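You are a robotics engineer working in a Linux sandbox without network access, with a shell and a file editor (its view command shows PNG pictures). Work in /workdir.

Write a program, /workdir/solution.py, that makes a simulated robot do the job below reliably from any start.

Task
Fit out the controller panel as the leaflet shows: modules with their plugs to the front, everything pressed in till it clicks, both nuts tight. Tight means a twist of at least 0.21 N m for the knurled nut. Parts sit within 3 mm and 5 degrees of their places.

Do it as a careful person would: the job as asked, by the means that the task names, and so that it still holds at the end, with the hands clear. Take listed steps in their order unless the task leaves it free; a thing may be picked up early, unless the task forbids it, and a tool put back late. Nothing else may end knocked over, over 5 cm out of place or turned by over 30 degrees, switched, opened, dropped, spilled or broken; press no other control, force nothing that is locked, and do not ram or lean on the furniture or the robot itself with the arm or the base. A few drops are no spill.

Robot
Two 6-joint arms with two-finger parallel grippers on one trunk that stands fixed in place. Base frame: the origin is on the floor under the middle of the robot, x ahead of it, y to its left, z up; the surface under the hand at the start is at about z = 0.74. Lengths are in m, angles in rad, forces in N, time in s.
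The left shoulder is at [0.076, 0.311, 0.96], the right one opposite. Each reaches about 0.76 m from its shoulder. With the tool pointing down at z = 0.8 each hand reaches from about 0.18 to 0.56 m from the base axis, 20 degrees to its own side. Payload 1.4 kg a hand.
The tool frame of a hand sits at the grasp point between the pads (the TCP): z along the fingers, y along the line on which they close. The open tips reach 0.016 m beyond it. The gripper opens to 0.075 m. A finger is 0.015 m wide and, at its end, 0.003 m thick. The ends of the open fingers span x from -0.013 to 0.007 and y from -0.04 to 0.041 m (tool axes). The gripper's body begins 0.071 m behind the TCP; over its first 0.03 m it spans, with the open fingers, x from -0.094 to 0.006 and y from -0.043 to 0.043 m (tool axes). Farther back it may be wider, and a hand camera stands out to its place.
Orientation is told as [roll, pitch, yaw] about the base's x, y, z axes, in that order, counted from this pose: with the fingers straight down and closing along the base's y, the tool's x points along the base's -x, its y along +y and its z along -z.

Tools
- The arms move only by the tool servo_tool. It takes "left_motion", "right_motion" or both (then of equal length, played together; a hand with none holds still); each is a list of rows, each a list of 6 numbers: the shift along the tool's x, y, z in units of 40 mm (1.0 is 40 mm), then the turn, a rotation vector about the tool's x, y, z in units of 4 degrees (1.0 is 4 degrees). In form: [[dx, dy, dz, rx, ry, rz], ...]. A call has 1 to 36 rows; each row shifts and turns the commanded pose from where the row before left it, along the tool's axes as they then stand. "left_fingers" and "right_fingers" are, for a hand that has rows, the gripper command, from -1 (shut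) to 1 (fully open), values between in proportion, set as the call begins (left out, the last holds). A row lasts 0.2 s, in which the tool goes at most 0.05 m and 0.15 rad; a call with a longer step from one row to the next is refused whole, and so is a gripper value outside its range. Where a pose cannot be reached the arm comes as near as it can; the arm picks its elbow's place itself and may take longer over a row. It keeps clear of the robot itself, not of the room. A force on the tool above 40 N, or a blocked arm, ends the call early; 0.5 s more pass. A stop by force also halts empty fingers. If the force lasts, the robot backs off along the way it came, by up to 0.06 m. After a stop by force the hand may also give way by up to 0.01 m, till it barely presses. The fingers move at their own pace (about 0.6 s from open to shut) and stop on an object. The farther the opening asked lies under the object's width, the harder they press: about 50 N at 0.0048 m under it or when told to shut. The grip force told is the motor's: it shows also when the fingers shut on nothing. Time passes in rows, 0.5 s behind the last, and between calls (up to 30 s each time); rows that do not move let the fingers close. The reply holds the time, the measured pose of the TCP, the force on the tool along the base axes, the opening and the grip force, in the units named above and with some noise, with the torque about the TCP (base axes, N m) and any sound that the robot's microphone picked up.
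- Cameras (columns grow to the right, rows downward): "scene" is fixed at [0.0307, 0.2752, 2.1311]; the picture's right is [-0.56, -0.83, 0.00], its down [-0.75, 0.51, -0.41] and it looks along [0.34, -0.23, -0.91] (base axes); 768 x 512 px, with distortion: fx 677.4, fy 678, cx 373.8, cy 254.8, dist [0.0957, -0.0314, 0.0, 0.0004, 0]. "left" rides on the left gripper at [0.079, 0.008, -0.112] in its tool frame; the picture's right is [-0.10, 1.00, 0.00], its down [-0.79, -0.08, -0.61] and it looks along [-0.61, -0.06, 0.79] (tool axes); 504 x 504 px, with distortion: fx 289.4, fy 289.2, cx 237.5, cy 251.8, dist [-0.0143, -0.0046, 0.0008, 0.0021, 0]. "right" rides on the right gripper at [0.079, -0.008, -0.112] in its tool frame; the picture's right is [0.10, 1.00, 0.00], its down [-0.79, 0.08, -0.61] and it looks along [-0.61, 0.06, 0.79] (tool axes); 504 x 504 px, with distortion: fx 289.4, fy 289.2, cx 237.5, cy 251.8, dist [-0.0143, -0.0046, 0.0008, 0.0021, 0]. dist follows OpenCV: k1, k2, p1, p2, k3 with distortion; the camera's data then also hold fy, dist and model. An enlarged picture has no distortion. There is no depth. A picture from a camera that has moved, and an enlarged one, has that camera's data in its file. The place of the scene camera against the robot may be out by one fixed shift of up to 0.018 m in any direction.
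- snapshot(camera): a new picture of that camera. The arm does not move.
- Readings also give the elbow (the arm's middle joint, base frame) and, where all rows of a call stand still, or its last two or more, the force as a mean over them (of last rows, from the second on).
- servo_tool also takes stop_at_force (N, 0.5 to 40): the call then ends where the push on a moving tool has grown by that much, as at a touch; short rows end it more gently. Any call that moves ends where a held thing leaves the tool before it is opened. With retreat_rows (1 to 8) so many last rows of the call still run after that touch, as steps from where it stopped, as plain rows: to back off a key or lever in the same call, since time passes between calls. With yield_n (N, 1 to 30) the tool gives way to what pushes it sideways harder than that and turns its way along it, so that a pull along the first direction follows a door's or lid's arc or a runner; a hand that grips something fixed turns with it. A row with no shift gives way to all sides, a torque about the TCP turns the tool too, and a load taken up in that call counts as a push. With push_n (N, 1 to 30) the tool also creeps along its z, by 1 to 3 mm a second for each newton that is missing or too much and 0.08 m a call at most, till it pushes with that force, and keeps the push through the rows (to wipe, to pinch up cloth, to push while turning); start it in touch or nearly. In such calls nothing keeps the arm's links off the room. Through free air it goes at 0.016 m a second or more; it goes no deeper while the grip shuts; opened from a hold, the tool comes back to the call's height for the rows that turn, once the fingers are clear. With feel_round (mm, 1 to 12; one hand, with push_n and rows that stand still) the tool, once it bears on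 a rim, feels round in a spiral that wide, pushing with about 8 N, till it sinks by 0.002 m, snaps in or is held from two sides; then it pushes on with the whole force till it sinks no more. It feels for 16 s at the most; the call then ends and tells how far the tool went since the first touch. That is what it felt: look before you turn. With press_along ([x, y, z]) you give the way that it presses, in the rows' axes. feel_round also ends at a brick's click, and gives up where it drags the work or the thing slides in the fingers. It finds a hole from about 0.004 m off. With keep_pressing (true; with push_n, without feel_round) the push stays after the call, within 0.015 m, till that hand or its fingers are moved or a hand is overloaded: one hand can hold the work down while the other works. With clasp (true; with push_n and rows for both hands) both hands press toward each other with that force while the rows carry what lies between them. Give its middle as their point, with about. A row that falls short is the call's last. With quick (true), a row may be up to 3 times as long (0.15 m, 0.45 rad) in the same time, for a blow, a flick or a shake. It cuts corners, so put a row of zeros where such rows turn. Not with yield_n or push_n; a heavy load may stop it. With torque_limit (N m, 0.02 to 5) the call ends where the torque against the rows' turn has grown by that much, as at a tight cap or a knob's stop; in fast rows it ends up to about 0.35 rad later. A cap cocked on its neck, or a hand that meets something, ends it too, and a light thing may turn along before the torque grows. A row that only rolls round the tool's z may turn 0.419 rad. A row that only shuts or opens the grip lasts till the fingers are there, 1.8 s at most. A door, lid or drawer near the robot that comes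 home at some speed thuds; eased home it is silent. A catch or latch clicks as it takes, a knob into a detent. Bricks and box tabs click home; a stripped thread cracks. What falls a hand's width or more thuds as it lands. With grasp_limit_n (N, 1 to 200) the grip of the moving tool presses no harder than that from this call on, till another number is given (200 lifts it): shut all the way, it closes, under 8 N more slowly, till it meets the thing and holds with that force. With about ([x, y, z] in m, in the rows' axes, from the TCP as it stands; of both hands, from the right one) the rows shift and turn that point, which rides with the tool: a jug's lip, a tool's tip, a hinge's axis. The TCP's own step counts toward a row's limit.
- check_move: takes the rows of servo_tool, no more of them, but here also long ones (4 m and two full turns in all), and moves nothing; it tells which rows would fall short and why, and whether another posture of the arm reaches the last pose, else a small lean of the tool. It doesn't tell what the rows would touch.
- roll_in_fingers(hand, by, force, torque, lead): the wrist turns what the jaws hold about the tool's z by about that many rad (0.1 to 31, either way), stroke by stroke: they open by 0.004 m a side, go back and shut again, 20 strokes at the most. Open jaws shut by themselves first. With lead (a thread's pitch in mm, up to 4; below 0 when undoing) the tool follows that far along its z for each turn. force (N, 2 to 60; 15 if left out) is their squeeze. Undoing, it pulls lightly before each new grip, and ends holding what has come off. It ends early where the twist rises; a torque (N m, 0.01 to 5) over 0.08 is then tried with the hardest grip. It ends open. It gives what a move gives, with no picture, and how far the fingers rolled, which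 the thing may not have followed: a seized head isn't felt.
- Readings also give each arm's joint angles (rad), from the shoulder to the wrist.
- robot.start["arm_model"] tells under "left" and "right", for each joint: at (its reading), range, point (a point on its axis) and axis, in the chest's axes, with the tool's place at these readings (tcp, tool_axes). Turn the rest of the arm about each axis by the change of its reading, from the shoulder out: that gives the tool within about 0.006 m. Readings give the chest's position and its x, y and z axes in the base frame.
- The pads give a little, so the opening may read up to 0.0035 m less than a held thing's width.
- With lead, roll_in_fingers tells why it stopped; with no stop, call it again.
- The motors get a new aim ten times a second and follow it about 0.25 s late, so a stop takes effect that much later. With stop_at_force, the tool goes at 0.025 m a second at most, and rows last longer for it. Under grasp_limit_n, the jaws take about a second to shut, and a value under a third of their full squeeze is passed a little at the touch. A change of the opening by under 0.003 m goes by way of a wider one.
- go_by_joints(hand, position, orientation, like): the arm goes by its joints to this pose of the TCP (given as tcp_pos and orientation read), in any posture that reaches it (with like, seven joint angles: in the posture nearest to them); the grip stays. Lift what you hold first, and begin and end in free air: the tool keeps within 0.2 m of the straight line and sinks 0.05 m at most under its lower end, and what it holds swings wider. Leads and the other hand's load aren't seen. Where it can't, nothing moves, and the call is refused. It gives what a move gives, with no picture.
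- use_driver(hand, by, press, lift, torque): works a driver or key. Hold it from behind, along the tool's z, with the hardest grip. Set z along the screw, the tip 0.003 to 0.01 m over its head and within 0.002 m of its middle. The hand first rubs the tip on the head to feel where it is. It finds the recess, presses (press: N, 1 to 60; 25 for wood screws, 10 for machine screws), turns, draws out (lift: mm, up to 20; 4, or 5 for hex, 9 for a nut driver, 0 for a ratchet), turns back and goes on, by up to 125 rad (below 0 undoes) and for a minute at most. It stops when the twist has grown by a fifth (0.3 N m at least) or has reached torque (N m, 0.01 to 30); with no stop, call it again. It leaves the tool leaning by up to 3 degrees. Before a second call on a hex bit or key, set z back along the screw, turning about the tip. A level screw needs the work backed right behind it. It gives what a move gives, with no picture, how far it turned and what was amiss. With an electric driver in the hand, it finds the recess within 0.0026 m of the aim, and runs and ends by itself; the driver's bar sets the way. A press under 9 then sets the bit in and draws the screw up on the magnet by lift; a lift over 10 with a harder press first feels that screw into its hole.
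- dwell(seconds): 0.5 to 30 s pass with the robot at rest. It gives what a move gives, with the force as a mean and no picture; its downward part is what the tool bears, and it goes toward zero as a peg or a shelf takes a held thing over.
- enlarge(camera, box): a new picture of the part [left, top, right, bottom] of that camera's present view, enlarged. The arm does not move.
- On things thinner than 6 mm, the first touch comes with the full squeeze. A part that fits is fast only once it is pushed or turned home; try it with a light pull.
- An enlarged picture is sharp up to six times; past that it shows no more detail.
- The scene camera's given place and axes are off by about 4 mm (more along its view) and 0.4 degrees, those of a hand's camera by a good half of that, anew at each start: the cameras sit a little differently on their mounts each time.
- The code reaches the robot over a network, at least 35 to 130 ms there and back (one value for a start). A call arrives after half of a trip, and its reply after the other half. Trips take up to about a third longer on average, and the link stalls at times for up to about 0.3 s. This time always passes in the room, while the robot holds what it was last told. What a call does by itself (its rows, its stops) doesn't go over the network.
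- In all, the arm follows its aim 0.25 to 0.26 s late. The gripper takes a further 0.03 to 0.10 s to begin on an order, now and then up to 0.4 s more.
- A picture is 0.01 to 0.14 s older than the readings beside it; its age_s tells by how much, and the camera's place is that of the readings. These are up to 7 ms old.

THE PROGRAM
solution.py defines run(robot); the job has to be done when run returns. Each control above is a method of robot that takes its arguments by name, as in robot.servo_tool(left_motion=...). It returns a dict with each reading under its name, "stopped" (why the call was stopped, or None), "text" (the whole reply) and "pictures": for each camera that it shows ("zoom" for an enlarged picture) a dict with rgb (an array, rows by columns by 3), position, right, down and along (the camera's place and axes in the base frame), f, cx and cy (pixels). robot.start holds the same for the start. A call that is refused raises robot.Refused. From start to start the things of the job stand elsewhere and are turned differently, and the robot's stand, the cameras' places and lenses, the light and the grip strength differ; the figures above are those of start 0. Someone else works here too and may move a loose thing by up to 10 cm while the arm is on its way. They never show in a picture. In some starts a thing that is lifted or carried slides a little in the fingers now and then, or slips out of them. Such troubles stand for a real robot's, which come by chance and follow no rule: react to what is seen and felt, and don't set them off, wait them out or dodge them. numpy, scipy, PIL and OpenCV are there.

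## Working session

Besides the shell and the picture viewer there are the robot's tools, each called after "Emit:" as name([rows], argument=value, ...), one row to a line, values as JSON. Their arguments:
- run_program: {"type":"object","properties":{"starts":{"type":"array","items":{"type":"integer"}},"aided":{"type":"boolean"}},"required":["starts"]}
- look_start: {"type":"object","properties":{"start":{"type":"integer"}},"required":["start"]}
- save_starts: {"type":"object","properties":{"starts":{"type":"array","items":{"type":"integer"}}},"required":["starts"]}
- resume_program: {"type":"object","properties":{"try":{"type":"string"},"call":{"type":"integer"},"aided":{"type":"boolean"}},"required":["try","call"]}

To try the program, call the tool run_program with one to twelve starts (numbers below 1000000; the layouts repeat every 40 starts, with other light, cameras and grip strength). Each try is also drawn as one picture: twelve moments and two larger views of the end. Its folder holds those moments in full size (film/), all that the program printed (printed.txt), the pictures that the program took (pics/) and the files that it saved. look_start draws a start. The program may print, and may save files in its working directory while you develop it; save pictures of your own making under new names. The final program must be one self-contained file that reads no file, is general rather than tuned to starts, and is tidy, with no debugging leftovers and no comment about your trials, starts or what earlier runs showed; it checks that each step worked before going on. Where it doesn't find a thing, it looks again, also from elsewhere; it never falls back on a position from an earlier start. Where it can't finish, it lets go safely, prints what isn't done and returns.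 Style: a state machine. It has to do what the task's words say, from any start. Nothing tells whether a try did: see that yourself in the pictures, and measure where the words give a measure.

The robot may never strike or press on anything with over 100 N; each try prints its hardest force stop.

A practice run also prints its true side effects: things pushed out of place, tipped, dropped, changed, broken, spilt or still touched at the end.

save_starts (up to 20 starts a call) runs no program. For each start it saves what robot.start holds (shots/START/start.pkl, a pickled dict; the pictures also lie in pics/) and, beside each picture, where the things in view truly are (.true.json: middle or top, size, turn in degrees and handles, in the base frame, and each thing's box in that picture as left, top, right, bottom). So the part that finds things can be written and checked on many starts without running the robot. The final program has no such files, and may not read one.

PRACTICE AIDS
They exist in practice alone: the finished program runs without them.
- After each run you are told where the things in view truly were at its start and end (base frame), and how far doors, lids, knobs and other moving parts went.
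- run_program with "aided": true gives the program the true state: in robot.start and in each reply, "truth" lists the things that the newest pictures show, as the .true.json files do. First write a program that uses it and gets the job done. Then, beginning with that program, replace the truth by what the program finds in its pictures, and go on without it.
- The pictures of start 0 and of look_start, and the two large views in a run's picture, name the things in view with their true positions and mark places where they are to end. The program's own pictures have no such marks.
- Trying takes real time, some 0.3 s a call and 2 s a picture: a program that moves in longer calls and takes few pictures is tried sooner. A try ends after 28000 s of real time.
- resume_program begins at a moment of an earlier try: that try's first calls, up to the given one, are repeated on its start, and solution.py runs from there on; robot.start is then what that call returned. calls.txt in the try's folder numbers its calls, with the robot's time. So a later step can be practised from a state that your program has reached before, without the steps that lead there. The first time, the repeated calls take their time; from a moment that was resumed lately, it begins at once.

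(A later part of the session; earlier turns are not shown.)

```bash
cd /workdir && sed -n 420,710p src/h_job.py
```

```text
            # It rests on the stud, so what height it seems to have is an error along the line of sight.
            sight = pose[:3, 3] - (self.hand.pose @ self.hand.mount)[:3, 3]
            self.miss[:2] -= sight[:2] / min(sight[2], -np.linalg.norm(sight[:2])) * np.clip(self.miss[2], -2 * MM, MM)
            return self.adjust
        aside = np.abs(self.miss[:2] - descent.spot).max() / MM + abs(self.miss[5]) * BAR_HOLE * (kind is BAR)
        return self.push if self.sunk(self.miss) > 1.5 or aside < 1.5 + 0.1 * descent.runs else self.adjust

    def adjust(self):
        if self.descent.runs >= (12 if self.part.kind is NUT else 8):
            return self.back_off
        self.descent.take_out(self.miss)
        return self.land

    def back_off(self):
        """Lifts the part off to begin again, every other time with a new grip."""
        self.hand.relax()
        self.hand.lift(25)
        return self.hover if self.tries["back_off"] % 2 else self.set_down

    def push(self):
        """Pushes the part in, harder and with a wiggle if need be. One that came in aslant only goes partway."""
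        hand, kind, descent = self.hand, self.part.kind, self.descent
        aslant = tilt_of(self.move.target) > 1 * DEG
        if kind is BAR:
            forces, depth, enough, least = (6, 7), kind.touch, 14, 9
        elif kind is NUT:
            forces, depth, enough, least = (5, 5), kind.touch - kind.catch, 7.5, 5.5
        elif aslant:
            forces, depth, enough, least = (7, 8), kind.touch - kind.catch, 3, 2.5
        else:
            forces, depth, enough, least = CLICK_FORCES, kind.touch, np.inf, min(3.5, kind.touch - kind.catch - 0.3)
        aside = self.miss[:2] - descent.spot
        sunk, righting = self.sunk(self.miss), np.zeros(2)
        for i, force in enumerate(forces):
            if sunk > 1.5:
                step, steer = np.r_[righting, (2 - depth) * MM], (0, 0)
            else:
                step, steer = np.zeros(3), -2 * aside / max(np.linalg.norm(aside), 1 * MM)
            descent.press(force, step, steer, 1.5 * (i > 0), 0.15 * (i > 0 and kind is BAR))
            if hand.heard("snap"):
                return self.let_go
            pose = hand.load_in_place()
            miss = self.miss if pose is None else gap(self.over_seat(0), pose)
            if np.linalg.norm(miss[:2]) > 8 * MM:
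                return self.back_off
            sunk = sunk if pose is None else self.sunk(miss)
            if kind is MODULE and pose is not None and not aslant:
                righting = np.clip(2 * gap_at(pose, self.over_seat(0), hand.pose[:3, 3])[:2], -6 * MM, 6 * MM)
            if sunk > enough or i > 0 and sunk < least:
                break
        if sunk < least:
            return self.adjust
        return self.regrip if aslant else self.let_go

    def regrip(self):
        """Takes the module that stands aslant in its bay by its very top, where the fingers clear its neighbour."""
        hand, part = self.hand, self.part
        hand.relax()
        part.lies(hand.pose @ hand.hold, doubt_of(2, 2))
        goal = hand.pose
        hand.release(5)
        for look in range(4):
            excess, goal_excess = ((part.kind.height - TOP_GRIP) * MM - apply(inv(part.pose) @ pose, PAD * MM)[:, 2].min()
                                   for pose in (hand.pose, goal))
            if look and abs(excess) < 1.2 * MM:
                break
            hand.glide([frame(part.pose[:3, 2] * goal_excess) @ goal], 0.2)
            picture = hand.close_up(part, part.pose)
            fit = hand.find(part, picture, part.pose, doubt_of(2, 2), hand.pose[:3, 3])
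            part.pose = fit.pose if fit.score > SEEN else part.pose
        hand.send(hand.aim, 0, still=2)
        if abs(hand.opening - self.move.width + 1) > 3:
            hand.grip(self.move.width + 5)
            hand.lift(25)
            return self.check
        hand.load, hand.hold = part, inv(hand.pose) @ part.pose
        picture = hand.close_up(part, part.pose, part.goal)
        hand.sight(self.panel, picture, part.goal[:3, 3])
        hand.sight_load(picture, 2, 2)
        self.move.target = part.goal
        self.miss = gap(self.over_seat(0), hand.pose @ hand.hold)
        self.descent = Descent(hand, self.over_seat(0) @ inv(hand.hold), self.over_seat(0)[:3, 3])
        return self.push

    def let_go(self):
        """Opens the fingers and lifts them off; beside a module's neighbour, no wider than need be."""
        hand, part = self.hand, self.part
        hand.relax()
        part.lies(hand.pose @ hand.hold, doubt_of(2, 2))
        if part.kind is MODULE:
            hand.release(3.5, -part.goal[:3, 1] * MM)
        else:
            hand.release(5)
        hand.lift(32)
        return self.reach_nut if part.kind is NUT else self.check

    def check(self):
        """Looks whether the part sits in its place, and whether it has clicked."""
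        hand, part = self.hand, self.part
        seat = part.nearest_seat(part.pose)
        picture = hand.close_up(part, seat, raised(seat, 10 * MM))
        hand.sight(self.panel, picture, seat[:3, 3])
        clicked = hand.heard("snap")
        part.clicked |= clicked
        shares = (0,) if clicked else (0, 0.5, 1) if part.kind is BAR else (0.8,)
        fit = max((hand.find(part, picture, between(seat, part.pose, share), doubt_of((1, 1, 3), 2), seat[:3, 3])
                   for share in shares), key=lambda fit: fit.score)
        if fit.score < (PLAIN if part.kind is BAR else SEEN):
            return self.fitted if clicked else self.look_around
        part.pose = fit.pose
        off = part.off_seat(fit.pose)
        if not part.started:
            return self.fitted if clicked and off[2] < 4.5 * MM else self.plan
        level = tilt_of(fit.pose) < (1.5 if part.kind is BAR else 3) * DEG or self.tries["press"] >= 3
        if clicked or off[2] < 1.5 * MM and level and (part.clicked or part.kind is BAR):
            return self.fitted
        return self.way_home() or self.plan

    def press(self):
        """Presses a part home that stands in its place. The fingertips stand apart on it, so that it can't rock."""
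        part = self.part
        length, width, _ = np.ptp(part.shape.solids[0][2], axis=0) / MM
        opening = max(width - 11, 0)
        spot = np.array([np.clip(70 * part.pose[2, 0], -length / 5, length / 5), 0, part.kind.height]) * MM
        top = apply(part.pose, spot)
        righting = (apply(part.nearest_seat(part.pose), spot) - top) * (1, 1, 0)
        tools = [leaning(yaw_of(self.panel.pose) + yaw * DEG, lean * DEG)
                 for yaw in range(-30, 31, 15) for lean in range(10, 61, 5)]
        poses = np.array([frame(top) @ shift(*-apply(tool, FINGER_TIP)) @ tool for tool in tools])
        terrain = Terrain([thing for thing in self.things if thing is not part])
        costs = [strain(hand, raised(poses, 2 * MM), opening, terrain) + (hand is not self.hand)
                 + 3 * poses[:, 2, 2] + np.abs(poses[:, 0, 1]) for hand in self.hands]
        if not np.isfinite(costs).any():
            return self.plan
        side, best = np.unravel_index(np.argmin(costs), np.shape(costs))
        hand = self.hands[side]
        self.use(hand)
        hand.travel(raised(poses[best], 16 * MM), opening)
        hand.sight(self.panel, hand.picture(), top)
        descent = Descent(hand, poses[best], top)
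        hand.sounds.clear()
        descent.run()
        for i, force in enumerate((8, 8) if part.kind is BAR else CLICK_FORCES[:2]):
            if not hand.heard("snap"):
                descent.press(force, 0.6 * righting, wiggle=1.5 * i)
        hand.relax()
        hand.glide([raised(hand.pose, 20 * MM)], 0.4, 40)
        return self.check

    # ------------------------------------------------------------ the nuts

    def measure_nut(self):
        """How many mm the nut stands over its seat; None where it isn't seen on its stud."""
        hand, part = self.hand, self.part
        picture = hand.close_up(part, part.pose, part.goal)
        hand.sight(self.panel, picture, part.pose[:3, 3])
        fit = hand.find(part, picture, part.pose, doubt_of((0.7, 0.7, 2.5), 1), part.pose[:3, 3])
        if fit.score < 0.8 * SEEN:
            return None
        part.pose = raised(part.goal, fit.pose[2, 3] - part.goal[2, 3])
        return (part.pose[2, 3] - part.goal[2, 3]) / MM

    def reach_nut(self):
        """Brings the open fingers around the nut on its stud."""
        part = self.part
        part.lies(raised(part.goal, np.clip(part.pose[2, 3] - part.goal[2, 3], 0, NUT.catch * MM)), doubt_of(2, 2))
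        self.strokes = Strokes(self.hands, part, Terrain([thing for thing in self.things if thing is not part]))
        self.use(self.strokes.hand)
        self.hand.travel(self.strokes.start(NUT.catch + 22), Strokes.OPENING)
        height = self.measure_nut()
        if height is None:
            return self.look_around
        self.hand.glide([self.strokes.start(height + 6)], 0.3)
        self.hand.sight(self.panel, self.hand.close_up(part, part.pose), part.pose[:3, 3])
        self.hand.glide([self.strokes.start(height)], 0.2)
        self.heights = [height]
        return self.tighten if height < 1.5 and self.tries["screw"] > 8 else self.screw

    def screw(self):
        """Gives the nut a stroke and watches it sink."""
        heights = self.heights
        self.strokes.line_up(heights[-1])
        self.strokes.turn(heights[-1])
        self.strokes.go_back(heights[-1])
        height = self.measure_nut()
        if height is None:
            self.hand.lift(30)
            return self.reach_nut
        heights.append(height)
        return self.tighten if len(heights) > 2 and heights[-3] - height < 0.4 and height < 1.5 else self.screw

    def tighten(self):
        """Twists the nut tight; screws on where it turns out not to be down yet."""
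        height = self.heights[-1]
        self.strokes.line_up(height)
        twist = self.strokes.tighten()
        if twist < max(Strokes.FIRM - 0.05 * (self.tries["tighten"] - 1), TIGHT + TWIST_DOUBT):
            self.strokes.go_back(height)
            return self.screw
        print(f"A nut stands a twist that reads {twist:.2f} N m.")
        self.hand.grip(Strokes.OPENING)
        self.hand.lift(40)
        return self.fitted

    def fitted(self):
        """Counts the part as one with the panel from now on."""
        self.done.append(self.part)
        self.assemble(self.done)
        self.waiting.remove(self.part)
        self.things.remove(self.part)
        self.tries.clear()
        self.failures.clear()
        return self.choose

    def assemble(self, parts):
        self.panel.shape = functools.reduce(lambda shape, part: shape.joined(part.shape, part.seat), parts,
                                            panel_shape())

    def inspect(self):
        """Looks over the parts that have clicked in, and puts those that have come loose back on the list."""
        self.inspected = not any(part.kind.foot for part in self.waiting)
        plugged = [part.colour for part in self.done if part.kind is PLUG]
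        bare = [part for part in self.done if not (part.kind is MODULE and part.colour in plugged)]
        for row in filter(None, ([part for part in bare if part.kind is kind] for kind in (MODULE, PLUG, RELAY, FUSE))):
            aside = np.mean([part.seat[1, 3] for part in row]) / MM
            hand = self.hands[0 if aside > -10 else 1]
            self.use(hand)
            hand.travel(self.panel.pose @ shift(-90, aside, 135) @ leaning(0, 20 * DEG), FULL_OPENING, 3)
            hand.sight(self.panel, hand.picture())
            for part in row:
                self.assemble([other for other in self.done if other is not part])
                if not self.still_home(part):
                    self.done.remove(part)
                    self.things.append(part)
                    self.waiting = sorted(self.waiting + [part], key=self.parts.index)
                self.assemble(self.done)
        for hand in self.hands:
            hand.popped = False
        return self.choose

    def still_home(self, part):
        """Whether a part is still pressed in; if not, notes where it is."""
        hand, seat = self.hand, part.goal
        picture = hand.close_up(part, seat, raised(seat, 10 * MM))
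        hand.sight(self.panel, picture, seat[:3, 3])
        fit = hand.find(part, picture, raised(seat, 1.5 * MM), doubt_of((0.7, 0.7, 3), 1.5), seat[:3, 3])
        part.lies(fit.pose if fit.score > SEEN else None, doubt_of(2, 2))
        sits_well = part.off_seat(fit.pose)[2] < 2.6 * MM and tilt_of(fit.pose) < 4 * DEG
        return fit.count < 30 or fit.score > 0.3 and (fit.score < SEEN or sits_well)

    # ------------------------------------------------------------ trouble and the end

    def recover(self):
        """After a move was cut short or the load was lost: backs off upward and carries on from there."""
        hand = self.hand
        if hand is None or self.panel.pose is None:
            return self.survey
        if hand.load and hand.heard("snap"):
            return self.let_go
        opening = None if hand.load else min(hand.opening + 8, FULL_OPENING)
        if hand.overstretched:
            hand.fold_back()
        hand.send(hand.q + hand.lag[:, 0], opening, grasp_limit_n=200)
        hand.glide([hand.aloft(raised(hand.pose, 20 * MM))], 0.5)
        if hand.load:
            return self.carry
        lying = self.part in self.waiting and self.part.pose is not None and not self.part.started
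        return self.look_around if lying else self.choose

    def finish(self):
        """Tells what isn't done, puts down what a hand still holds and takes both hands away."""
        if self.waiting:
            print("Not done:", ", ".join(part.name for part in self.waiting))
        else:
            print("The panel is fitted out.")
        with contextlib.suppress(Trouble, self.robot.Refused):
            if self.hand is not None and self.hand.load:
                self.set_down()
        for hand, _ in itertools.product(self.hands, range(3)):
            with contextlib.suppress(Trouble, self.robot.Refused):
                if not hand.parked:
                    hand.release(8)
                    hand.park()


def run(robot):
    Job(robot).run()
```

```bash
cd /workdir && cat src/g_plan.py
```

```text
# ---------------------------------------------------------------- planning a move

CAMERA_BERTH = 6
AWKWARD = 6.0


class Terrain:
    """The heights of the things on the table, each grown by a few margins."""

    MARGINS = (0, 2, 5, 12)

    def __init__(self, things):
        heights = np.zeros((np.ptp(WORK_AREA, axis=0) / MM).astype(int), np.uint8)
        solids = [apply(thing.pose, solid[2]) for thing in things if thing.pose is not None
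                  for solid in thing.shape.solids]
        for points in sorted(solids, key=lambda points: points[:, 2].max()):
            hull = cv2.convexHull(np.round((points[:, :2] - WORK_AREA[0])[:, ::-1] / MM * 8).astype(np.int32))
            cv2.fillConvexPoly(heights, hull, round((points[:, 2].max() - TABLE_Z) / MM), cv2.LINE_8, 3)
        heights = cv2.erode(heights, np.ones((2, 2)))
        discs = [cv2.getStructuringElement(cv2.MORPH_ELLIPSE, (2 * m + 1, 2 * m + 1)) for m in self.MARGINS]
        self.heights = [cv2.dilate(heights, disc) for disc in discs]

    def crowding(self, poses, points):
        """For each pose, into how many of the margins the points reach."""
        counts = [np.zeros(0, int)]
        last = np.array(self.heights[0].shape) - 1
        for first in range(0, len(poses), 300):
            some = poses[first:first + 300, :3]
            places = np.float32((some[..., :3] @ points.T + some[..., 3:] - np.r_[WORK_AREA[0], TABLE_Z][:, None]) / MM)
            pose, point = np.nonzero(places[:, 2] < self.heights[0].max() + 6)
            x, y, z = places[pose, :, point].T
            cells = (x + 1).astype(int).clip(0, last[0]), (y + 1).astype(int).clip(0, last[1])
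            counts.append(sum(np.bincount(pose[(heights[cells] > 0) & (z < heights[cells] + margin / 3 - 0.3)],
                                          minlength=len(some)) > 0
                              for margin, heights in zip(self.MARGINS, self.heights)))
        return np.concatenate(counts)

    def hit_by(self, poses, points):
        return self.crowding(poses, points) == len(self.MARGINS)

    def veiling(self, eyes, points):
        """For each eye, the share of the points that it can't see."""
        rays = points + np.linspace(0.04, 1, 25)[:, None, None] * (eyes[:, None, None] - points)
        x, y, z = np.moveaxis((rays - np.r_[WORK_AREA[0], TABLE_Z]) / MM, -1, 0)
        last = np.array(self.heights[0].shape) - 1
        tops = self.heights[0][(x + 1).astype(int).clip(0, last[0]), (y + 1).astype(int).clip(0, last[1])]
        return (z < tops - 1.0).any(1).mean(1)


class Grips:
    """Ways to grip a part: the tool's poses in the part's frame before and after the fingers shut."""

    def __init__(self, rows):
        self.rows = rows
        self.entry, self.held = (np.reshape([row[i] for row in rows], (-1, 4, 4)) for i in (0, 1))
        self.span, self.width, self.cost = (np.array([row[i] for row in rows], float) for i in (2, 3, 4))

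    def only(self, indices):
        return Grips([self.rows[i] for i in indices])


@functools.lru_cache(maxsize=None)
def grips_of(kind, up, fine=True):
    """The grips on a part that lies with this axis upward; the coarse ones are enough for looking ahead."""
    shape = kind.make(PAINT["grey"])
    on_rim = kind is NUT and not up[2]
    headings = (90, 270) if on_rim else range(0, 360, 90 if kind is not NUT else 15 if fine else 360)
    rows = []
    for heading in np.array(headings) * DEG:
        forward = turned_about(np.array(up), heading, np.roll(up, 1))
        endwise = bool(kind.foot) and abs(np.cross(up, forward)[2]) > 0.5
        body = shape.corners if endwise else shape.solids[0][2]
        box = frame((body.min(0) + body.max(0)) / 2, np.c_[forward, np.cross(up, forward), up])
        length, width, height = np.ptp(apply(inv(box), body), axis=0) / MM
        depths = [depth for depth in kind.depths if depth < height + 6] or [height - 1]
        if kind is NUT and up[2] < 1:
            depths = (22, 19) if on_rim else (6.5,)
        if width > 65:
            continue
        for lean in [*range(-60, 71, 5), 57.5] if fine else range(-60, 71, 15):
            tool = leaning(0, lean * DEG)
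            x, _, z = apply(tool, PAD).T
            for depth in depths if fine else depths[::2]:
                lift = height / 2 - depth - z.min()
                touching = np.abs(z + lift) < (3 if on_rim else height / 2)
                for ahead in np.array([0, -0.15, -0.3, 0.15] if fine and kind is not NUT else [0]) * length:
                    forth = ahead - x[touching].mean()
                    area = (touching & (np.abs(x + forth) < length / 2)).sum() * 1.5 ** 2
                    cost = (max(depths) - depth) / 6 + abs(ahead) / 10 + abs(lean - 20) / 40 + max(0, 140 - area) / 60
                    cost += endwise * (1.5 if kind is FUSE else 0.5)
                    for skew in np.array(kind.skews if fine else [0]) / (1 + endwise):
                        span = width / np.cos(skew * DEG) + 1.7 * depth * abs(np.tan(skew * DEG))
                        span = min(span, max(width, 62))
                        entry, held = (box @ shift(ahead) @ yawed(angle) @ shift(forth - ahead, 0, lift) @ tool
                                       for angle in (skew * DEG, 0))
                        rows.append((entry, held, round(span), round(width), cost + abs(skew) / 12, (heading, lean)))
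    return Grips(rows)


class Move:
    """One hand takes a part with a grip and brings it to a target, which is its seat or a stand on the table."""

    def __init__(self, hand, grip, target, cost):
        self.hand, self.grip, self.target, self.cost = hand, grip, target, cost
        self.entry, self.held, self.span, self.width = grip[:4]

    @property
    def skew(self):
        return np.linalg.norm(gap(self.entry, self.held)[3:])


def strain(hand, poses, openings, terrain, least_slack=0.05):
    """How awkward each tool pose is; endless where it is out of reach or the gripper would hit something."""
    openings = np.broadcast_to(openings, poses.shape[:-2])
    slack = np.minimum(hand.slack(poses), hand.slack(raised(poses, 40 * MM)) + 0.03)
    cost = np.where(slack > least_slack, 8 * np.maximum(0.25 - slack, 0), np.inf)
    for opening in np.unique(openings[np.isfinite(cost)]):
        these = np.isfinite(cost) & (openings == opening)
        lowest = (poses[these][:, 2, :3] @ gripper_shape(round(opening)).corners.T).min(1) + poses[these][:, 2, 3]
        cost[these] += np.where(lowest < TABLE_Z, np.inf, 0)
        these &= np.isfinite(cost)
        crowding = terrain.crowding(poses[these], gripper_shape(round(opening), berth=CAMERA_BERTH).skin)
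        cost[these] += np.array([0, 0.2, 0.8, 2, np.inf])[crowding]
    return cost


def lenient_strain(hand, poses, openings, terrain):
    """The strain, where poses that are only just out of bounds may be taken at a price."""
    return np.minimum(strain(hand, poses, openings, terrain),
                      4 + strain(hand, raised(poses, 3 * MM), openings - 3, terrain, 0.01))


def with_blindness(costs, hand, poses, part, pose, terrain):
    """The costs of tool poses, raised where the hand's camera would have a poor view of the part at a pose."""
    corners = apply(pose, part.shape.solids[0][2])
    corners = corners[::max(1, len(corners) // 8)]
    these = np.isfinite(costs)
    eyes = (poses[these] @ hand.mount)[:, :3, 3]
    hidden = terrain.veiling(eyes, np.vstack([corners, (corners + corners.mean(0)) / 2]))
    costs[these] += 1.5 * hidden + 6 * hidden ** 4
    return costs


def seats_of(part):
    """The poses in which the hand may leave a part at its place, with what each costs."""
    if part.kind is NUT:
        return np.array([part.goal @ shift(z=NUT.catch) @ yawed(yaw * DEG) for yaw in range(0, 360, 15)]), np.zeros(24)
    seats = [(np.eye(4), 0)]
    if part.kind is MODULE:
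        seats += [(shift(z=6) @ frame(R=turn([roll * DEG, 0, 0])), abs(roll) / 3) for roll in (-4.5, 4.5, 6)]
    else:
        seats += [(shift(z=8), 0.3), (shift(z=12), 2)] if part.kind is BAR else [(shift(z=2.5), 1.5)]
        seats += [(seat @ yawed(np.pi), cost) for seat, cost in seats]
    return np.array([part.goal @ seat for seat, _ in seats]), np.array([cost for _, cost in seats])


def seating_cost(hand, part, held, widths, terrain, judge=strain):
    """For each seat and each grip, how awkward it is to leave the part there. A nut's top has to be in view."""
    seats, costs = seats_of(part)
    poses = seats[:, None] @ held
    unseen = (part.kind is NUT) & (poses[..., 2, 2] > -np.cos(44 * DEG))
    costs = np.where(unseen, np.inf, judge(hand, poses, widths + 2, terrain) + costs[:, None])
    return seats, with_blindness(costs, hand, raised(poses, 5 * MM), part, raised(seats[0], 5 * MM), terrain)


def stands_for(points, turns, terrain):
    """Poses on the free table near the robot for a thing with these points, turned these ways."""
    stands = [frame((x, y, TABLE_Z - (points @ R.T)[:, 2].min()), turn(UP * yaw * DEG) @ R)
              for R in turns for x in (0.36, 0.43) for y in np.linspace(-0.24, 0.24, 5) for yaw in range(0, 360, 30)]
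    stands = np.reshape(stands, (-1, 4, 4))
    return stands[terrain.crowding(stands, points[::4]) == 0]


class Planner:
    """Finds the next move that brings a part nearer to its seat, among the other things as they lie."""

    def __init__(self, hands, part, things, failures):
        self.hands, self.part, self.failures = hands, part, failures
        self.terrain = Terrain([thing for thing in things if thing is not part])
        self.known_stands = {}

    def takes(self, hand, grips):
        """What each grip costs on the part as it lies; more where it would turn the part against something,
        or where one like it has come to nothing."""
        poses = self.part.footing @ grips.entry
        costs = grips.cost + strain(hand, poses, grips.span + 8, self.terrain)
        askew = np.isfinite(costs) & (grips.entry != grips.held).any((1, 2))
        turned = raised(poses[askew] @ np.linalg.inv(grips.held[askew]), 2 * MM)
        costs[askew] += 4 * self.terrain.hit_by(turned, self.part.shape.skin)
        for move in self.failures:
            costs += (move.hand is hand) * ((grips.entry * move.entry)[:, :3, :3].sum((1, 2)) > 1 + 2 * np.cos(0.3))
        return with_blindness(costs, hand, raised(poses, 25 * MM), self.part, self.part.pose, self.terrain)

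    def to_seat(self):
        """The best move straight to the seat, if there is one."""
        moves = []
        for hand in self.hands:
            grips = grips_of(self.part.kind, upward_axis(self.part.pose))
            seats, _ = seats_of(self.part)
            grips = grips.only(np.flatnonzero((hand.slack(seats[:, None] @ grips.held) > 0.05).any(0)))
            taking = self.takes(hand, grips)
            grips, taking = grips.only(np.flatnonzero(np.isfinite(taking))), taking[np.isfinite(taking)]
            seats, seating = seating_cost(hand, self.part, grips.held, grips.width, self.terrain)
            moves.append(self.cheapest(hand, grips, seats, taking + seating))
        return min(filter(None, moves), key=lambda move: move.cost, default=None)

    @staticmethod
    def cheapest(hand, grips, targets, costs):
        if not np.isfinite(costs).any():
            return None
        target, grip = np.unravel_index(costs.argmin(), costs.shape)
        return Move(hand, grips.rows[grip], targets[target], costs.min())

    def stands(self, any_way):
        """The stands, and for each what the way on from there to the seat costs."""
        if any_way in self.known_stands:
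            return self.known_stands[any_way]
        turns = [(0, 0, 0)] if self.part.kind is not FUSE else []
        if any_way and self.part.kind.foot:
            turns += [(90, 0, 0), (-90, 0, 0), (0, 90, 0), (0, -90, 0)]
        if any_way and self.part.kind is NUT:
            turns += [(0, pitch, 0) for pitch in (20, -20, -80, -90, -100)]
        stands = stands_for(self.part.shape.skin, [turn(np.array(rotvec) * DEG) for rotvec in turns], self.terrain)
        grips = Grips([row for up in {upward_axis(stand) for stand in stands}
                       for row in grips_of(self.part.kind, up, False).rows])
        onward = np.full(len(stands), np.inf)
        links = [(grips.cost + strain(hand, stands[:, None] @ grips.held, grips.span + 8, self.terrain),
                  seating_cost(hand, self.part, grips.held, grips.width, self.terrain)[1].min(0))
                 for hand in self.hands]
        for _ in range(3):
            for handling, seating in links:
                rest = np.minimum(seating, 5 + (handling + onward[:, None]).min(0, initial=np.inf))
                onward = np.minimum(onward, (handling + rest).min(1, initial=np.inf))
        self.known_stands[any_way] = stands, onward
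        return stands, onward

    def to_stand(self, any_way):
        """The best move to a stand from which the part can go on, if there is one."""
        stands, onward = self.stands(any_way)
        stands, onward = stands[np.isfinite(onward)], onward[np.isfinite(onward)]
        moves = []
        for hand in self.hands:
            grips = grips_of(self.part.kind, upward_axis(self.part.pose))
            taking = self.takes(hand, grips)
            best = {grips.rows[i][5]: i for i in np.argsort(-taking) if np.isfinite(taking[i])}
            grips, taking = grips.only(best.values()), taking[list(best.values())]
            leaving = strain(hand, stands[:, None] @ grips.held, grips.span + 8, self.terrain)
            moves.append(self.cheapest(hand, grips, stands, 4 + taking + leaving + 0.7 * onward[:, None]))
        return min(filter(None, moves), key=lambda move: move.cost, default=None)

    def move_aside(self):
        return self.to_stand(False) or self.to_stand(True)

    def next_move(self):
        """The move straight to the seat or, where there is none or it has failed too often, one to a stand."""
        move = self.to_seat() if self.part.kind is not MODULE or tilt_of(self.part.pose) < 45 * DEG else None
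        if move is None or move.cost > AWKWARD and len(self.failures) > 2:
            return min(filter(None, (move, self.move_aside())), key=lambda move: move.cost, default=None)
        return move

    def hindrance(self, move):
        """What a move that was planned among other things costs among these."""
        leaving = strain(move.hand, (move.target @ move.held)[None], move.width + 2, self.terrain)
        return (self.takes(move.hand, Grips([move.grip])) + leaving)[0]

    @staticmethod
    def present_grip(hand):
        held, width = inv(hand.hold), round(hand.opening + 1)
        return Grips([(held, held, width, width, 0.0)])

    def load_to_seat(self, hand):
        """The best move to the seat for the part as it lies in the fingers, if there is one."""
        grips = self.present_grip(hand)
        seats, costs = seating_cost(hand, self.part, grips.held, grips.width, self.terrain, lenient_strain)
        return self.cheapest(hand, grips, seats, costs)

    def load_to_stand(self, hand):
        """The best move to a stand for the part as it lies in the fingers, if there is one."""
        grips = self.present_grip(hand)
        for any_way, limit in ((False, np.inf), (True, np.inf), (True, 50)):
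            stands, onward = self.stands(any_way)
            leaving = lenient_strain(hand, stands[:, None] @ grips.held, grips.width + 8, self.terrain)
            move = self.cheapest(hand, grips, stands, leaving + np.minimum(onward, limit)[:, None])
            if move is not None:
                return move
        return None

    def load_to_table(self, hand):
        """The best move to a free spot for the part as it hangs, till it or the fingers touch the table."""
        grips = self.present_grip(hand)
        points = np.vstack([self.part.shape.skin, apply(grips.held[0], gripper_shape(round(grips.width[0] + 8)).corners)])
        spots = stands_for(points, [(hand.pose @ hand.hold)[:3, :3]], self.terrain)
        poses = raised(spots, 1 * MM)[:, None] @ grips.held
        return self.cheapest(hand, grips, spots, lenient_strain(hand, poses, grips.width + 8, self.terrain))


class Drag:
    """A stroke with the shut fingertips that leaves the bar easier to grip.
    Where it lies flat it is pulled nearer by a hole; where it leans or stands on edge it is pushed over."""

    def __init__(self, hands, bar, things, in_vain):
        self.bar, self.origin = bar, bar.pose
        self.hooked = tilt_of(bar.pose) < ASLANT
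        terrain = Terrain([thing for thing in things if thing is not bar])
        slides_off = self.hooked and not bar.on_table
        self.obstacles = Terrain([thing for thing in things
                                  if thing is not bar and not (slides_off and thing.name == "rest")])
        options = []
        for hand in hands:
            for spot, way, cost in self.pulls(hand) if self.hooked else self.pushes():
                cost += 2 * sum(np.linalg.norm(apply(tug.origin, tug.spot) - spot) < 25 * MM
                                and unit(tug.way) @ unit(way) > 0.8 for tug in in_vain)
                outward = spot - hand.chain.points[1]
                tools = np.array([self.tip_down(np.arctan2(outward[1], outward[0]), lean * DEG, roll * DEG)
                                  for lean in np.arange(40, 61, 2.5) for roll in (0, -60, 60)])
                path = np.array([frame(spot + share * way) @ tools for share in np.linspace(0, 1, 6)])
                costs = strain(hand, path, 0, terrain).max(0) + np.abs(tools[:, 2, 1]) + 10 * np.linalg.norm(outward)
                options.append((cost + costs.min(), hand, apply(inv(bar.pose), spot), way, tools[costs.argmin()]))
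        self.cost, self.hand, self.spot, self.way, self.tool = min(options, key=lambda option: option[0])

    def crowding(self, poses):
        return np.array([0, 0.1, 0.3, 0.6, 2.5])[self.obstacles.crowding(poses, self.bar.shape.skin)].max()

    def pulls(self, hand):
        """Where to hook the bar and the way to pull it, with what that costs."""
        for side, veer, length in itertools.product((-1, 1), range(-45, 46, 15), (50, 75, 100)):
            hole = np.array([side * BAR_HOLE, 0, BAR.height - 3]) * MM
            spot = apply(self.bar.pose, hole)
            inward = unit((hand.chain.points[1] - spot) * (1, 1, 0))
            way = turned_about(UP, veer * DEG, inward) * length * MM
            trail = self.trail(hole, way)
            free = np.cumprod(~self.obstacles.hit_by(trail, self.bar.shape.skin)).mean()
            yield spot - 2 * MM * unit(way), way, self.crowding(trail) - 40 * free * way @ inward

    def pushes(self):
        """Where to begin a push on the bar's upper edge and the way to push, with what that costs."""
        bar = self.bar
        along, top = bar.pose[:3, 0], apply(bar.pose, bar.shape.corners)[:, 2].max()
        for side, station in itertools.product((-1, 1), range(-60, 61, 20)):
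            across = side * unit(np.cross(UP, along))
            if across @ bar.pose[:3, 2] * bar.pose[2, 2] > -0.15:
                width = np.ptp(apply(bar.pose, bar.shape.corners) @ across)
                spot = bar.middle + station * MM * along - across * (width / 2 + 10 * MM)
                fallen = frame((*(bar.middle + 15 * MM * across)[:2], TABLE_Z)) @ yawed(yaw_of(bar.pose))
                yield np.r_[spot[:2], top - 6.5 * MM], 26 * MM * across, abs(station) / 40 + self.crowding(fallen[None])

    @staticmethod
    def tip_down(heading, lean, roll):
        """The tool's pose about the lowest corner of its shut fingertips."""
        tool = leaning(heading, lean) @ yawed(roll)
        return shift(*-apply(tool, FINGER_TIP + (0, 2.9 * np.sign(-tool[2, 1].round(3)), 0))) @ tool

    def trail(self, hole, way):
        """The bar's poses as it trails behind the hole."""
        poses = [self.bar.footing]
        for _ in range(5):
            spot, tail = apply(poses[-1], [hole, hole * (-0.55, 0, 1)])
            swing = angle_about(UP, spot - tail, spot + way / 5 - tail)
            poses.append(nudged(poses[-1], np.r_[way / 5, UP * swing], spot))
        return np.array(poses[1:])

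    def start(self, height):
        return frame(apply(self.bar.pose, self.spot) + height * MM * UP) @ self.tool

    def run(self):
        hand, spot = self.hand, apply(self.bar.pose, self.spot)
        shares = np.r_[0, 0, np.linspace(0, 1, 16), 1, 1, 1]
        postures = hand.solve(np.array([frame(share * self.way) @ self.start(0) for share in shares]))
        down = np.minimum(np.minimum(3 + 3 * np.arange(21), 8), 2 + 2 * np.arange(21)[::-1]) * self.hooked
        forces = np.outer(down, -UP) + np.outer(down * (0 < shares) / 2, unit(self.way))
        with contextlib.suppress(Blocked):
            hand.send(hand.aims_for(postures) + [hand.bend(q, force, spot + share * self.way)
                                                 for q, force, share in zip(postures, forces, shares)])
        hand.relax()
        self.bar.pose = frame(self.way / 2) @ self.bar.pose
```

```bash
cd /workdir && cat src/b_vis.py
```

```text
# ---------------------------------------------------------------- shapes

class Shape:
    """A rigid thing made of convex solids and of outlines on their faces (given in mm)."""

    def __init__(self):
        self.solids = []
        self.paints = []
        self.edges = []

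    def prism(self, outline, z0, z1, colour, radius=0.0, smooth=False, creases=True, flanks=None):
        """An upright prism over a counter-clockwise outline; without a colour it only hides and blocks."""
        flanks = flanks or colour
        outline = np.asarray(outline, float)
        low = np.c_[outline, np.full(len(outline), z0)] * MM
        high = np.c_[outline, np.full(len(outline), z1)] * MM
        along = np.roll(low, -1, 0) - low
        sides = unit(np.c_[along[:, 1], -along[:, 0], along[:, 2]])
        normals = np.vstack([sides, UP, -UP])
        offsets = np.r_[(sides * low).sum(1), z1 * MM, -z0 * MM]
        self.solids.append((normals, offsets, np.vstack([low, high])))
        self.paints.append(colour)
        if colour is not None:
            for i in range(len(outline)):
                j = (i + 1) % len(outline)
                self.edge(high[i], high[j], sides[i], UP, colour, radius, creases)
                self.edge(low[i], low[j], sides[i], -UP, flanks, radius, creases)
                self.edge(low[j], high[j], sides[i], sides[j], flanks,
                          0 if smooth else radius, creases and not smooth)
        return self

    def box(self, x, y, z, colour, **look):
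        return self.prism(rectangle(x, y), z[0], z[1], colour, **look)

    def hull(self, points):
        points = np.asarray(points, float) * MM
        planes = np.unique(ConvexHull(points).equations.round(7), axis=0)
        self.solids.append((planes[:, :3], -planes[:, 3], points))
        self.paints.append(None)
        return self

    def opening(self, outline, z, colour, face=UP):
        """The rim of a hole in a level face of the given colour."""
        rim = np.c_[outline, np.full(len(outline), z)] * MM
        for a, b in zip(rim, np.roll(rim, -1, 0)):
            self.edge(b, a, face, face, colour, 0, True)
        return self

    def joined(self, other, pose):
        """This shape with another fixed to it."""
        both, R = Shape(), pose[:3, :3]
        both.solids = self.solids + [(normals @ R.T, offsets + normals @ R.T @ pose[:3, 3], apply(pose, corners))
                                     for normals, offsets, corners in other.solids]
        both.paints = self.paints + other.paints
        both.edges = self.edges + [np.r_[apply(pose, row[:3]), apply(pose, row[3:6]), R @ row[6:9], R @ row[9:12],
                                         row[12:]] for row in other.edges]
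        return both

    def edge(self, a, b, face, other_face, colour, radius, crease):
        self.edges.append(np.r_[a, b, face, other_face, colour, radius * MM, crease])

    def table(self):
        return np.array(self.edges, float)

    def corners(self):
        return np.vstack([solid[2] for solid in self.solids])

    def skin(self):
        """Points all over the solids, closer together on the small ones."""
        skin = []
        for _, _, corners in self.solids:
            spacing = np.clip(np.linalg.norm(np.ptp(corners, axis=0)) / 14, 3 * MM, 9 * MM)
            shares = np.array([(i, j, 16 - i - j) for i in range(17) for j in range(17 - i)]) / 16
            points = (shares @ corners[ConvexHull(corners).simplices]).reshape(-1, 3)
            cells = (points / (spacing * np.array([1, 0.5, 1]))).round()
            skin += [corners, points[np.unique(cells, axis=0, return_index=True)[1]]]
        return np.vstack(skin)

    def hides(self, eye, points, slack=0.0):
        """Which of the points lie behind or inside a solid, seen from the eye (own axes)."""
        rays = points - eye
        hidden = np.zeros(len(points), bool)
        for normals, offsets, _ in self.solids:
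            room = offsets + slack - normals @ eye
            rate = rays @ normals.T
            reach = room / np.where(np.abs(rate) < 1e-12, 1e-12, rate)
            enter = np.where(rate < 0, reach, 0).max(1)
            leave = np.where(rate >= 0, reach, 1).min(1)
            hidden |= (enter < leave) & (enter < 1)
        return hidden

    def top_under(self, point):
        """The height of the highest upright solid under or over a point (own axes), or 0."""
        return max([0.0] + [corners[:, 2].max() for normals, offsets, corners in self.solids
                            if (normals[:-2] @ point < offsets[:-2]).all()])


def rectangle(x, y):
    return np.array([[x[0], y[0]], [x[1], y[0]], [x[1], y[1]], [x[0], y[1]]], float)


def polygon(x, y, radius, sides=20, phase=0.0):
    angle = phase + np.arange(sides) * 2 * np.pi / sides
    return np.c_[x + radius * np.cos(angle), y + radius * np.sin(angle)]


def around(middle, half):
    return middle - half, middle + half


# ---------------------------------------------------------------- pictures

class Picture:
    """A camera picture with its lens and its pose; a coarser grain widens the search for edges in it."""

    def __init__(self, shot, pose=None, grain=1.0):
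        self.rgb = np.asarray(shot["rgb"], np.float32)
        self.grain = grain
        axes = np.array([shot["right"], shot["down"], shot["along"]], float).T
        self.pose = frame(shot["position"], Rotation.from_matrix(axes).as_matrix()) if pose is None else pose
        self.focal = np.array([shot["f"], shot.get("fy", shot["f"])], float)
        self.centre = np.array([shot["cx"], shot["cy"]], float)
        self.dist = np.array(shot.get("dist", np.zeros(5)), float)
        self.size = np.array(self.rgb.shape[1::-1])

    @property
    def eye(self):
        return self.pose[:3, 3]

    def project(self, points):
        """Pixels of the points; those behind the camera land far outside."""
        local = (np.asarray(points) - self.eye) @ self.pose[:3, :3]
        xy = local[..., :2] / np.maximum(local[..., 2:], 1e-3)
        x, y = xy[..., 0], xy[..., 1]
        r2 = np.minimum(x * x + y * y, 1.8)
        k1, k2, p1, p2, k3 = self.dist
        gain = 1 + r2 * (k1 + r2 * (k2 + r2 * k3))
        x0, y0 = np.clip(x, -1.3, 1.3), np.clip(y, -1.3, 1.3)
        bent = np.stack([x * gain + 2 * p1 * x0 * y0 + p2 * (r2 + 2 * x0 * x0),
                         y * gain + 2 * p2 * x0 * y0 + p1 * (r2 + 2 * y0 * y0)], -1)
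        return np.where(local[..., 2:] > 0.01, bent * self.focal + self.centre, -1e4)

    def rays(self, pixels):
        matrix = np.array([[self.focal[0], 0, self.centre[0]], [0, self.focal[1], self.centre[1]], [0, 0, 1]])
        xy = cv2.undistortPoints(np.asarray(pixels, float).reshape(-1, 1, 2), matrix, self.dist)[:, 0]
        return unit(np.c_[xy, np.ones(len(xy))] @ self.pose[:3, :3].T)

    def inside(self, pixels, margin=3):
        return ((pixels > margin) & (pixels < self.size - 1 - margin)).all(-1)

    def sample(self, pixels, image=None):
        flat = np.asarray(pixels, np.float32).reshape(-1, 2)
        count = len(flat)
        flat = np.vstack([flat, np.zeros((-count % 1024 or (count == 0) * 1024, 2), np.float32)])
        image = self.rgb if image is None else image
        out = cv2.remap(image, flat.reshape(-1, 1024, 2), None, cv2.INTER_LINEAR, borderMode=cv2.BORDER_REPLICATE)
        return out.reshape((-1,) + image.shape[2:])[:count].reshape(np.shape(pixels)[:-1] + image.shape[2:])


def likeness(seen, colour):
    """How well (0 to 1) a seen colour fits a paint under unknown shading.
    A mirror may show any colour, and brass may glare white."""
    colour = np.asarray(colour, np.float32)
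    shade = np.clip((seen * colour).sum(-1) / ((colour * colour).sum(-1) + 1), 0.3, 1.45)
    miss = np.linalg.norm(seen - shade[..., None] * colour, axis=-1)
    fit = np.where(colour.any(-1), 1 / (1 + (miss / (14 + 0.17 * np.linalg.norm(seen, axis=-1))) ** 4), 0.7)
    return np.maximum(fit, ramp(seen[..., :2].min(-1), 180, 225) * (colour == PAINT["brass"]).all(-1))


class Outline:
    """Points along those edges of a shape that a picture should show. Upright faces of tin mirror the mat."""

    def __init__(self, picture, shape, pose, others=(), spacing=7.0, limit=700):
        self.picture = picture
        table = shape.table
        eye = apply(inv(pose), picture.eye)
        sight = unit(eye - (table[:, :3] + table[:, 3:6]) / 2)
        facing = np.c_[(table[:, 6:9] * sight).sum(1), (table[:, 9:12] * sight).sum(1)]
        rim = (facing.max(1) > 0) & (facing.min(1) <= 0)
        crease = (facing.min(1) > 0.08) & (table[:, 16] > 0)
        ends = picture.project(apply(pose, table[:, :6].reshape(-1, 2, 3)))
        length = np.minimum(np.linalg.norm(ends[:, 1] - ends[:, 0], axis=1), 1500)
        counts = np.where(rim | crease, np.maximum(np.round(length / spacing - 0.3), length > 2.5), 0).astype(int)
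        edge = np.repeat(np.arange(len(table)), counts)
        share = (np.arange(len(edge)) - np.repeat(np.cumsum(counts) - counts, counts) + 0.7) / (counts[edge] + 0.4)
        points = self.points_on(table, edge, share, rim[edge], eye)
        keep = np.flatnonzero(picture.inside(picture.project(apply(pose, points)), 4))
        keep = keep[np.linspace(0, len(keep) - 1, min(len(keep), 2 * limit)).astype(int)]
        near = points[keep] + unit(eye - points[keep]) * (0.4 * MM + 3 * table[edge[keep], 15:16])
        shown = ~shape.hides(eye, near, -0.05 * MM)
        for other, other_pose, slack in others:
            back = inv(other_pose)
            shown &= ~other.hides(apply(back, picture.eye), apply(back @ pose, near), slack)
        keep = keep[shown]
        keep = keep[np.linspace(0, len(keep) - 1, min(len(keep), limit)).astype(int)]
        self.edge, self.share, self.rim, self.points = edge[keep], share[keep], rim[edge[keep]], points[keep]
        row = table[self.edge]
        upright = np.maximum(row[:, 6:9] @ pose[2, :3], row[:, 9:12] @ pose[2, :3]) < 0.6
        self.colour = row[:, 12:15] * ~(upright & (row[:, 12:15] == PAINT["tin"]).all(1))[:, None]
        self.trust = np.where((self.rim | (row[:, 15] == 0)) & self.colour.any(1), 1.0, 0.4)
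        self.span = np.minimum(length[self.edge] / np.maximum(counts[self.edge], 1), spacing)
        along = unit(row[:, 3:6] - row[:, :3])
        self.pixels = picture.project(apply(pose, self.points))
        self.along = unit(picture.project(apply(pose, self.points + along * 1e-4)) - self.pixels)
        self.normal = self.along[:, ::-1] * [1, -1]
        outward = np.where(self.rim[:, None], row[:, 6:9] + row[:, 9:12], np.cross(along, row[:, 6:9]))
        side = ((picture.project(apply(pose, self.points + outward * 1e-4)) - self.pixels) * self.normal).sum(1)
        self.normal *= np.where(side < 0, -1, 1)[:, None]

    @staticmethod
    def points_on(table, edge, share, rim, eye):
        row = table[edge]
        points = row[:, :3] + (row[:, 3:6] - row[:, :3]) * share[:, None]
        corner = row[:, 6:9] + row[:, 9:12]
        grazed = unit(np.cross(row[:, 3:6] - row[:, :3], points - eye))
        grazed *= np.sign((grazed * corner).sum(1))[:, None]
        return points + row[:, 15:16] * (np.where(rim[:, None], grazed, unit(corner)) - corner)

    def __len__(self):
        return len(self.points)

    def measure(self, reach, blur):
        """Finds up to three colour steps across the outline at each point."""
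        steps = np.arange(-reach - 5, reach + 6)
        slide = np.linspace(-0.4, 0.4, 5)[None, :, None] * self.span[:, None, None] * self.along[:, None, :]
        grid = (self.pixels[:, None, :] + slide)[:, None] + steps[None, :, None, None] * self.normal[:, None, None, :]
        profile = self.picture.sample(grid).mean(2)
        slope = np.linalg.norm(ndimage.gaussian_filter1d(profile, blur, axis=1, order=1), axis=2)
        level = ndimage.gaussian_filter1d(np.linalg.norm(profile, axis=2), 2.5, axis=1)
        contrast = slope / (level + 90)
        strength = contrast ** 2 / (contrast ** 2 + 0.012 ** 2) * (0.55 + np.minimum(contrast / 0.2, 0.45))
        strength *= np.roll(likeness(profile, self.colour[:, None, :]), 3, axis=1)
        peak = (slope >= np.roll(slope, 1, 1)) & (slope > np.roll(slope, -1, 1)) & (np.abs(steps) <= reach)
        strength *= peak & self.picture.inside(grid[:, :, 2], 1)
        best = np.argsort(-strength, axis=1)[:, :3].clip(1, len(steps) - 2)
        before, at, after = (np.take_along_axis(slope, best + k, 1) for k in (-1, 0, 1))
        fine = np.clip(0.5 * (before - after) / np.minimum(before - 2 * at + after, -1e-6), -0.5, 0.5)
        self.offsets = steps[best] + fine
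        self.strength = np.take_along_axis(strength, best, 1)

    def match(self, pose, width):
        """Each point's miss (px) to its likeliest colour step, and that step's weight."""
        moved = ((self.picture.project(apply(pose, self.points)) - self.pixels) * self.normal).sum(1)
        miss = self.offsets - moved[:, None]
        weight = self.strength / (1 + (miss / width) ** 2) ** 2
        best = weight.argmax(1)[:, None]
        return np.take_along_axis(miss, best, 1)[:, 0], np.take_along_axis(weight, best, 1)[:, 0]

    def slopes(self, pose, pivot):
        """How each point moves across the outline (px) as the pose is nudged."""
        points = apply(pose, self.points)
        here = self.picture.project(points)
        by_shift = np.stack([((self.picture.project(points + d) - here) * self.normal).sum(1)
                             for d in np.eye(3) * 1e-5], 1) / 1e-5
        return np.c_[by_shift, np.cross(points - pivot, by_shift)]


class Fit:
    """A pose found in pictures: with the share of its outline that was met, and its uncertainty."""

    def __init__(self, pose, score=0.0, count=0, doubt=None):
        self.pose, self.score, self.count, self.doubt = pose, score, count, doubt


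def doubt_of(shifts, turns, axes=None):
    """The covariance of a pose that is good to so many mm and degrees along the given axes."""
    sigma = np.r_[np.broadcast_to(shifts, 3) * MM, np.broadcast_to(turns, 3) * DEG]
    both = np.kron(np.eye(2), np.eye(3) if axes is None else axes)
    return both @ np.diag(sigma ** 2) @ both.T


def fit_pose(pictures, shape, start, doubt, others=(), reaches=(10, 5, 3), guess=None, pivot=None):
    """Draws a shape's edges onto the colour steps of the pictures, held near a guess with this doubt."""
    prior = np.linalg.inv(doubt)
    guess = start if guess is None else guess
    anchor = np.zeros(3) if pivot is None else apply(inv(guess), pivot)
    pose = start
    for reach in reaches:
        outlines = [o for o in (Outline(p, shape, pose, others) for p in pictures) if len(o)]
        if sum(map(len, outlines)) < 12:
            return Fit(pose)
        for outline in outlines:
            outline.measure(round(reach * outline.picture.grain), 1.0 if reach < 8 else 1.3)
        for width in np.geomspace(0.8 * reach, max(1.0, 0.2 * reach), 6):
            centre = apply(pose, anchor)
            away = np.r_[apply(guess, anchor) - centre, gap(pose, guess)[3:]]
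            normal, pull = prior.copy(), prior @ away
            for outline in outlines:
                miss, weight = outline.match(pose, width * outline.picture.grain)
                slopes = outline.slopes(pose, centre)
                weighted = slopes.T * (weight * outline.trust / (1.0 + 0.5 * width ** 2) / outline.picture.grain)
                normal += weighted @ slopes
                pull += weighted @ miss
            pose = nudged(pose, np.linalg.solve(normal, pull), centre)
    met = np.concatenate([np.minimum(o.match(pose, 1.8 * o.picture.grain)[1] / 0.45, 1) * o.trust for o in outlines])
    score = met.sum() / sum(o.trust.sum() for o in outlines)
    return Fit(pose, score, len(met), np.linalg.inv(normal))


def sweep(picture, shape, guesses, doubt, pivot, others=(), keep=3):
    """Slides the guesses across the picture as far as the doubt allows; gives the poses that match best."""
    tried = []
    for guess in guesses:
        outline = Outline(picture, shape, guess, others, limit=200)
        if len(outline) < 12:
            continue
        root = np.linalg.cholesky(doubt)
        points = apply(guess, outline.points)
        moves = np.array([picture.project(apply(nudged(np.eye(4), 0.1 * step, pivot), points)) - outline.pixels
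                          for step in root.T]) / 0.1
        drift = moves.mean(1)
        _, sizes, ways = np.linalg.svd((moves - drift[:, None]).reshape(6, -1).T, full_matrices=False)
        radius = np.clip(3 * np.linalg.norm(drift, 2), 5, 70)
        count = min(3, int(sizes[0] / np.sqrt(len(points)) / max(1.5, radius / 15)))
        for share in np.linspace(-2, 2, 2 * count + 1) if count else [0]:
            step = root @ (share * (ways[0] - np.linalg.pinv(drift.T) @ drift.T @ ways[0]))
            tried.append((nudged(guess, step, pivot), root @ np.linalg.pinv(drift.T), radius))
    if not tried:
        return []
    radius = max(entry[2] for entry in tried)
    scale = max(1.0, radius / 22)
    smooth = cv2.GaussianBlur(picture.rgb, (0, 0), 1.1 * scale)
    level = np.linalg.norm(smooth, axis=2)[..., None] + 90
    dx, dy = (cv2.Sobel(smooth, cv2.CV_32F, *d, scale=scale / 8) / level for d in ((1, 0), (0, 1)))
    tensor = np.dstack([(dx * dx).sum(2), (dx * dy).sum(2), (dy * dy).sum(2)])
    ticks = np.arange(-radius, radius + 0.1, 1.5 * scale)
    slides = np.stack(np.meshgrid(ticks, ticks), -1)
    paints, found = {}, []
    for pose, follow, _ in tried:
        outline = Outline(picture, shape, pose, others, limit=200)
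        if len(outline) < 12:
            continue
        spots = outline.pixels + slides[:, :, None, :]
        nx, ny = outline.normal.T
        t = picture.sample(spots, tensor)
        across = t[..., 0] * nx * nx + 2 * t[..., 1] * nx * ny + t[..., 2] * ny * ny
        vote = np.maximum(3 * across - 2 * (t[..., 0] + t[..., 2]), 0)
        vote = np.sqrt(vote / (vote + 0.035 ** 2)) * picture.inside(spots, 0)
        for colour in np.unique(outline.colour, axis=0):
            if tuple(colour) not in paints:
                paints[tuple(colour)] = likeness(smooth, colour).astype(np.float32)
            own = (outline.colour == colour).all(1)
            inner = spots[:, :, own] - outline.normal[own] * (1.5 + 1.5 * scale)
            vote[:, :, own] *= picture.sample(inner, paints[tuple(colour)])
        score = (vote * outline.trust).sum(2) / (outline.trust.sum() + 8)
        for row, column in np.argwhere((score == ndimage.maximum_filter(score, 7)) & (score > 0.6 * score.max())):
            found.append((score[row, column], nudged(pose, follow @ slides[row, column], pivot)))
    return [pose for _, pose in sorted(found, key=lambda entry: -entry[0])[:keep]]


def find_pose(pictures, shape, guess, doubt, pivot, others=(), good=0.8):
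    """Fits a shape at the guess and, unless that is plainly right, wherever else the doubt lets it be."""
    def merit(fit):
        miss = gap_at(guess, fit.pose, pivot)
        return fit.score - 0.01 * np.clip(miss @ np.linalg.solve(doubt, miss) - 8, 0, 25)

    fits = [fit_pose(pictures, shape, guess, doubt, others, pivot=pivot)]
    if fits[0].score < good:
        fits += [fit_pose(pictures, shape, start, doubt, others, (12, 7, 4, 3), guess, pivot)
                 for start in sweep(pictures[0], shape, [guess], doubt, pivot, others)]
    return max(fits, key=merit)
```

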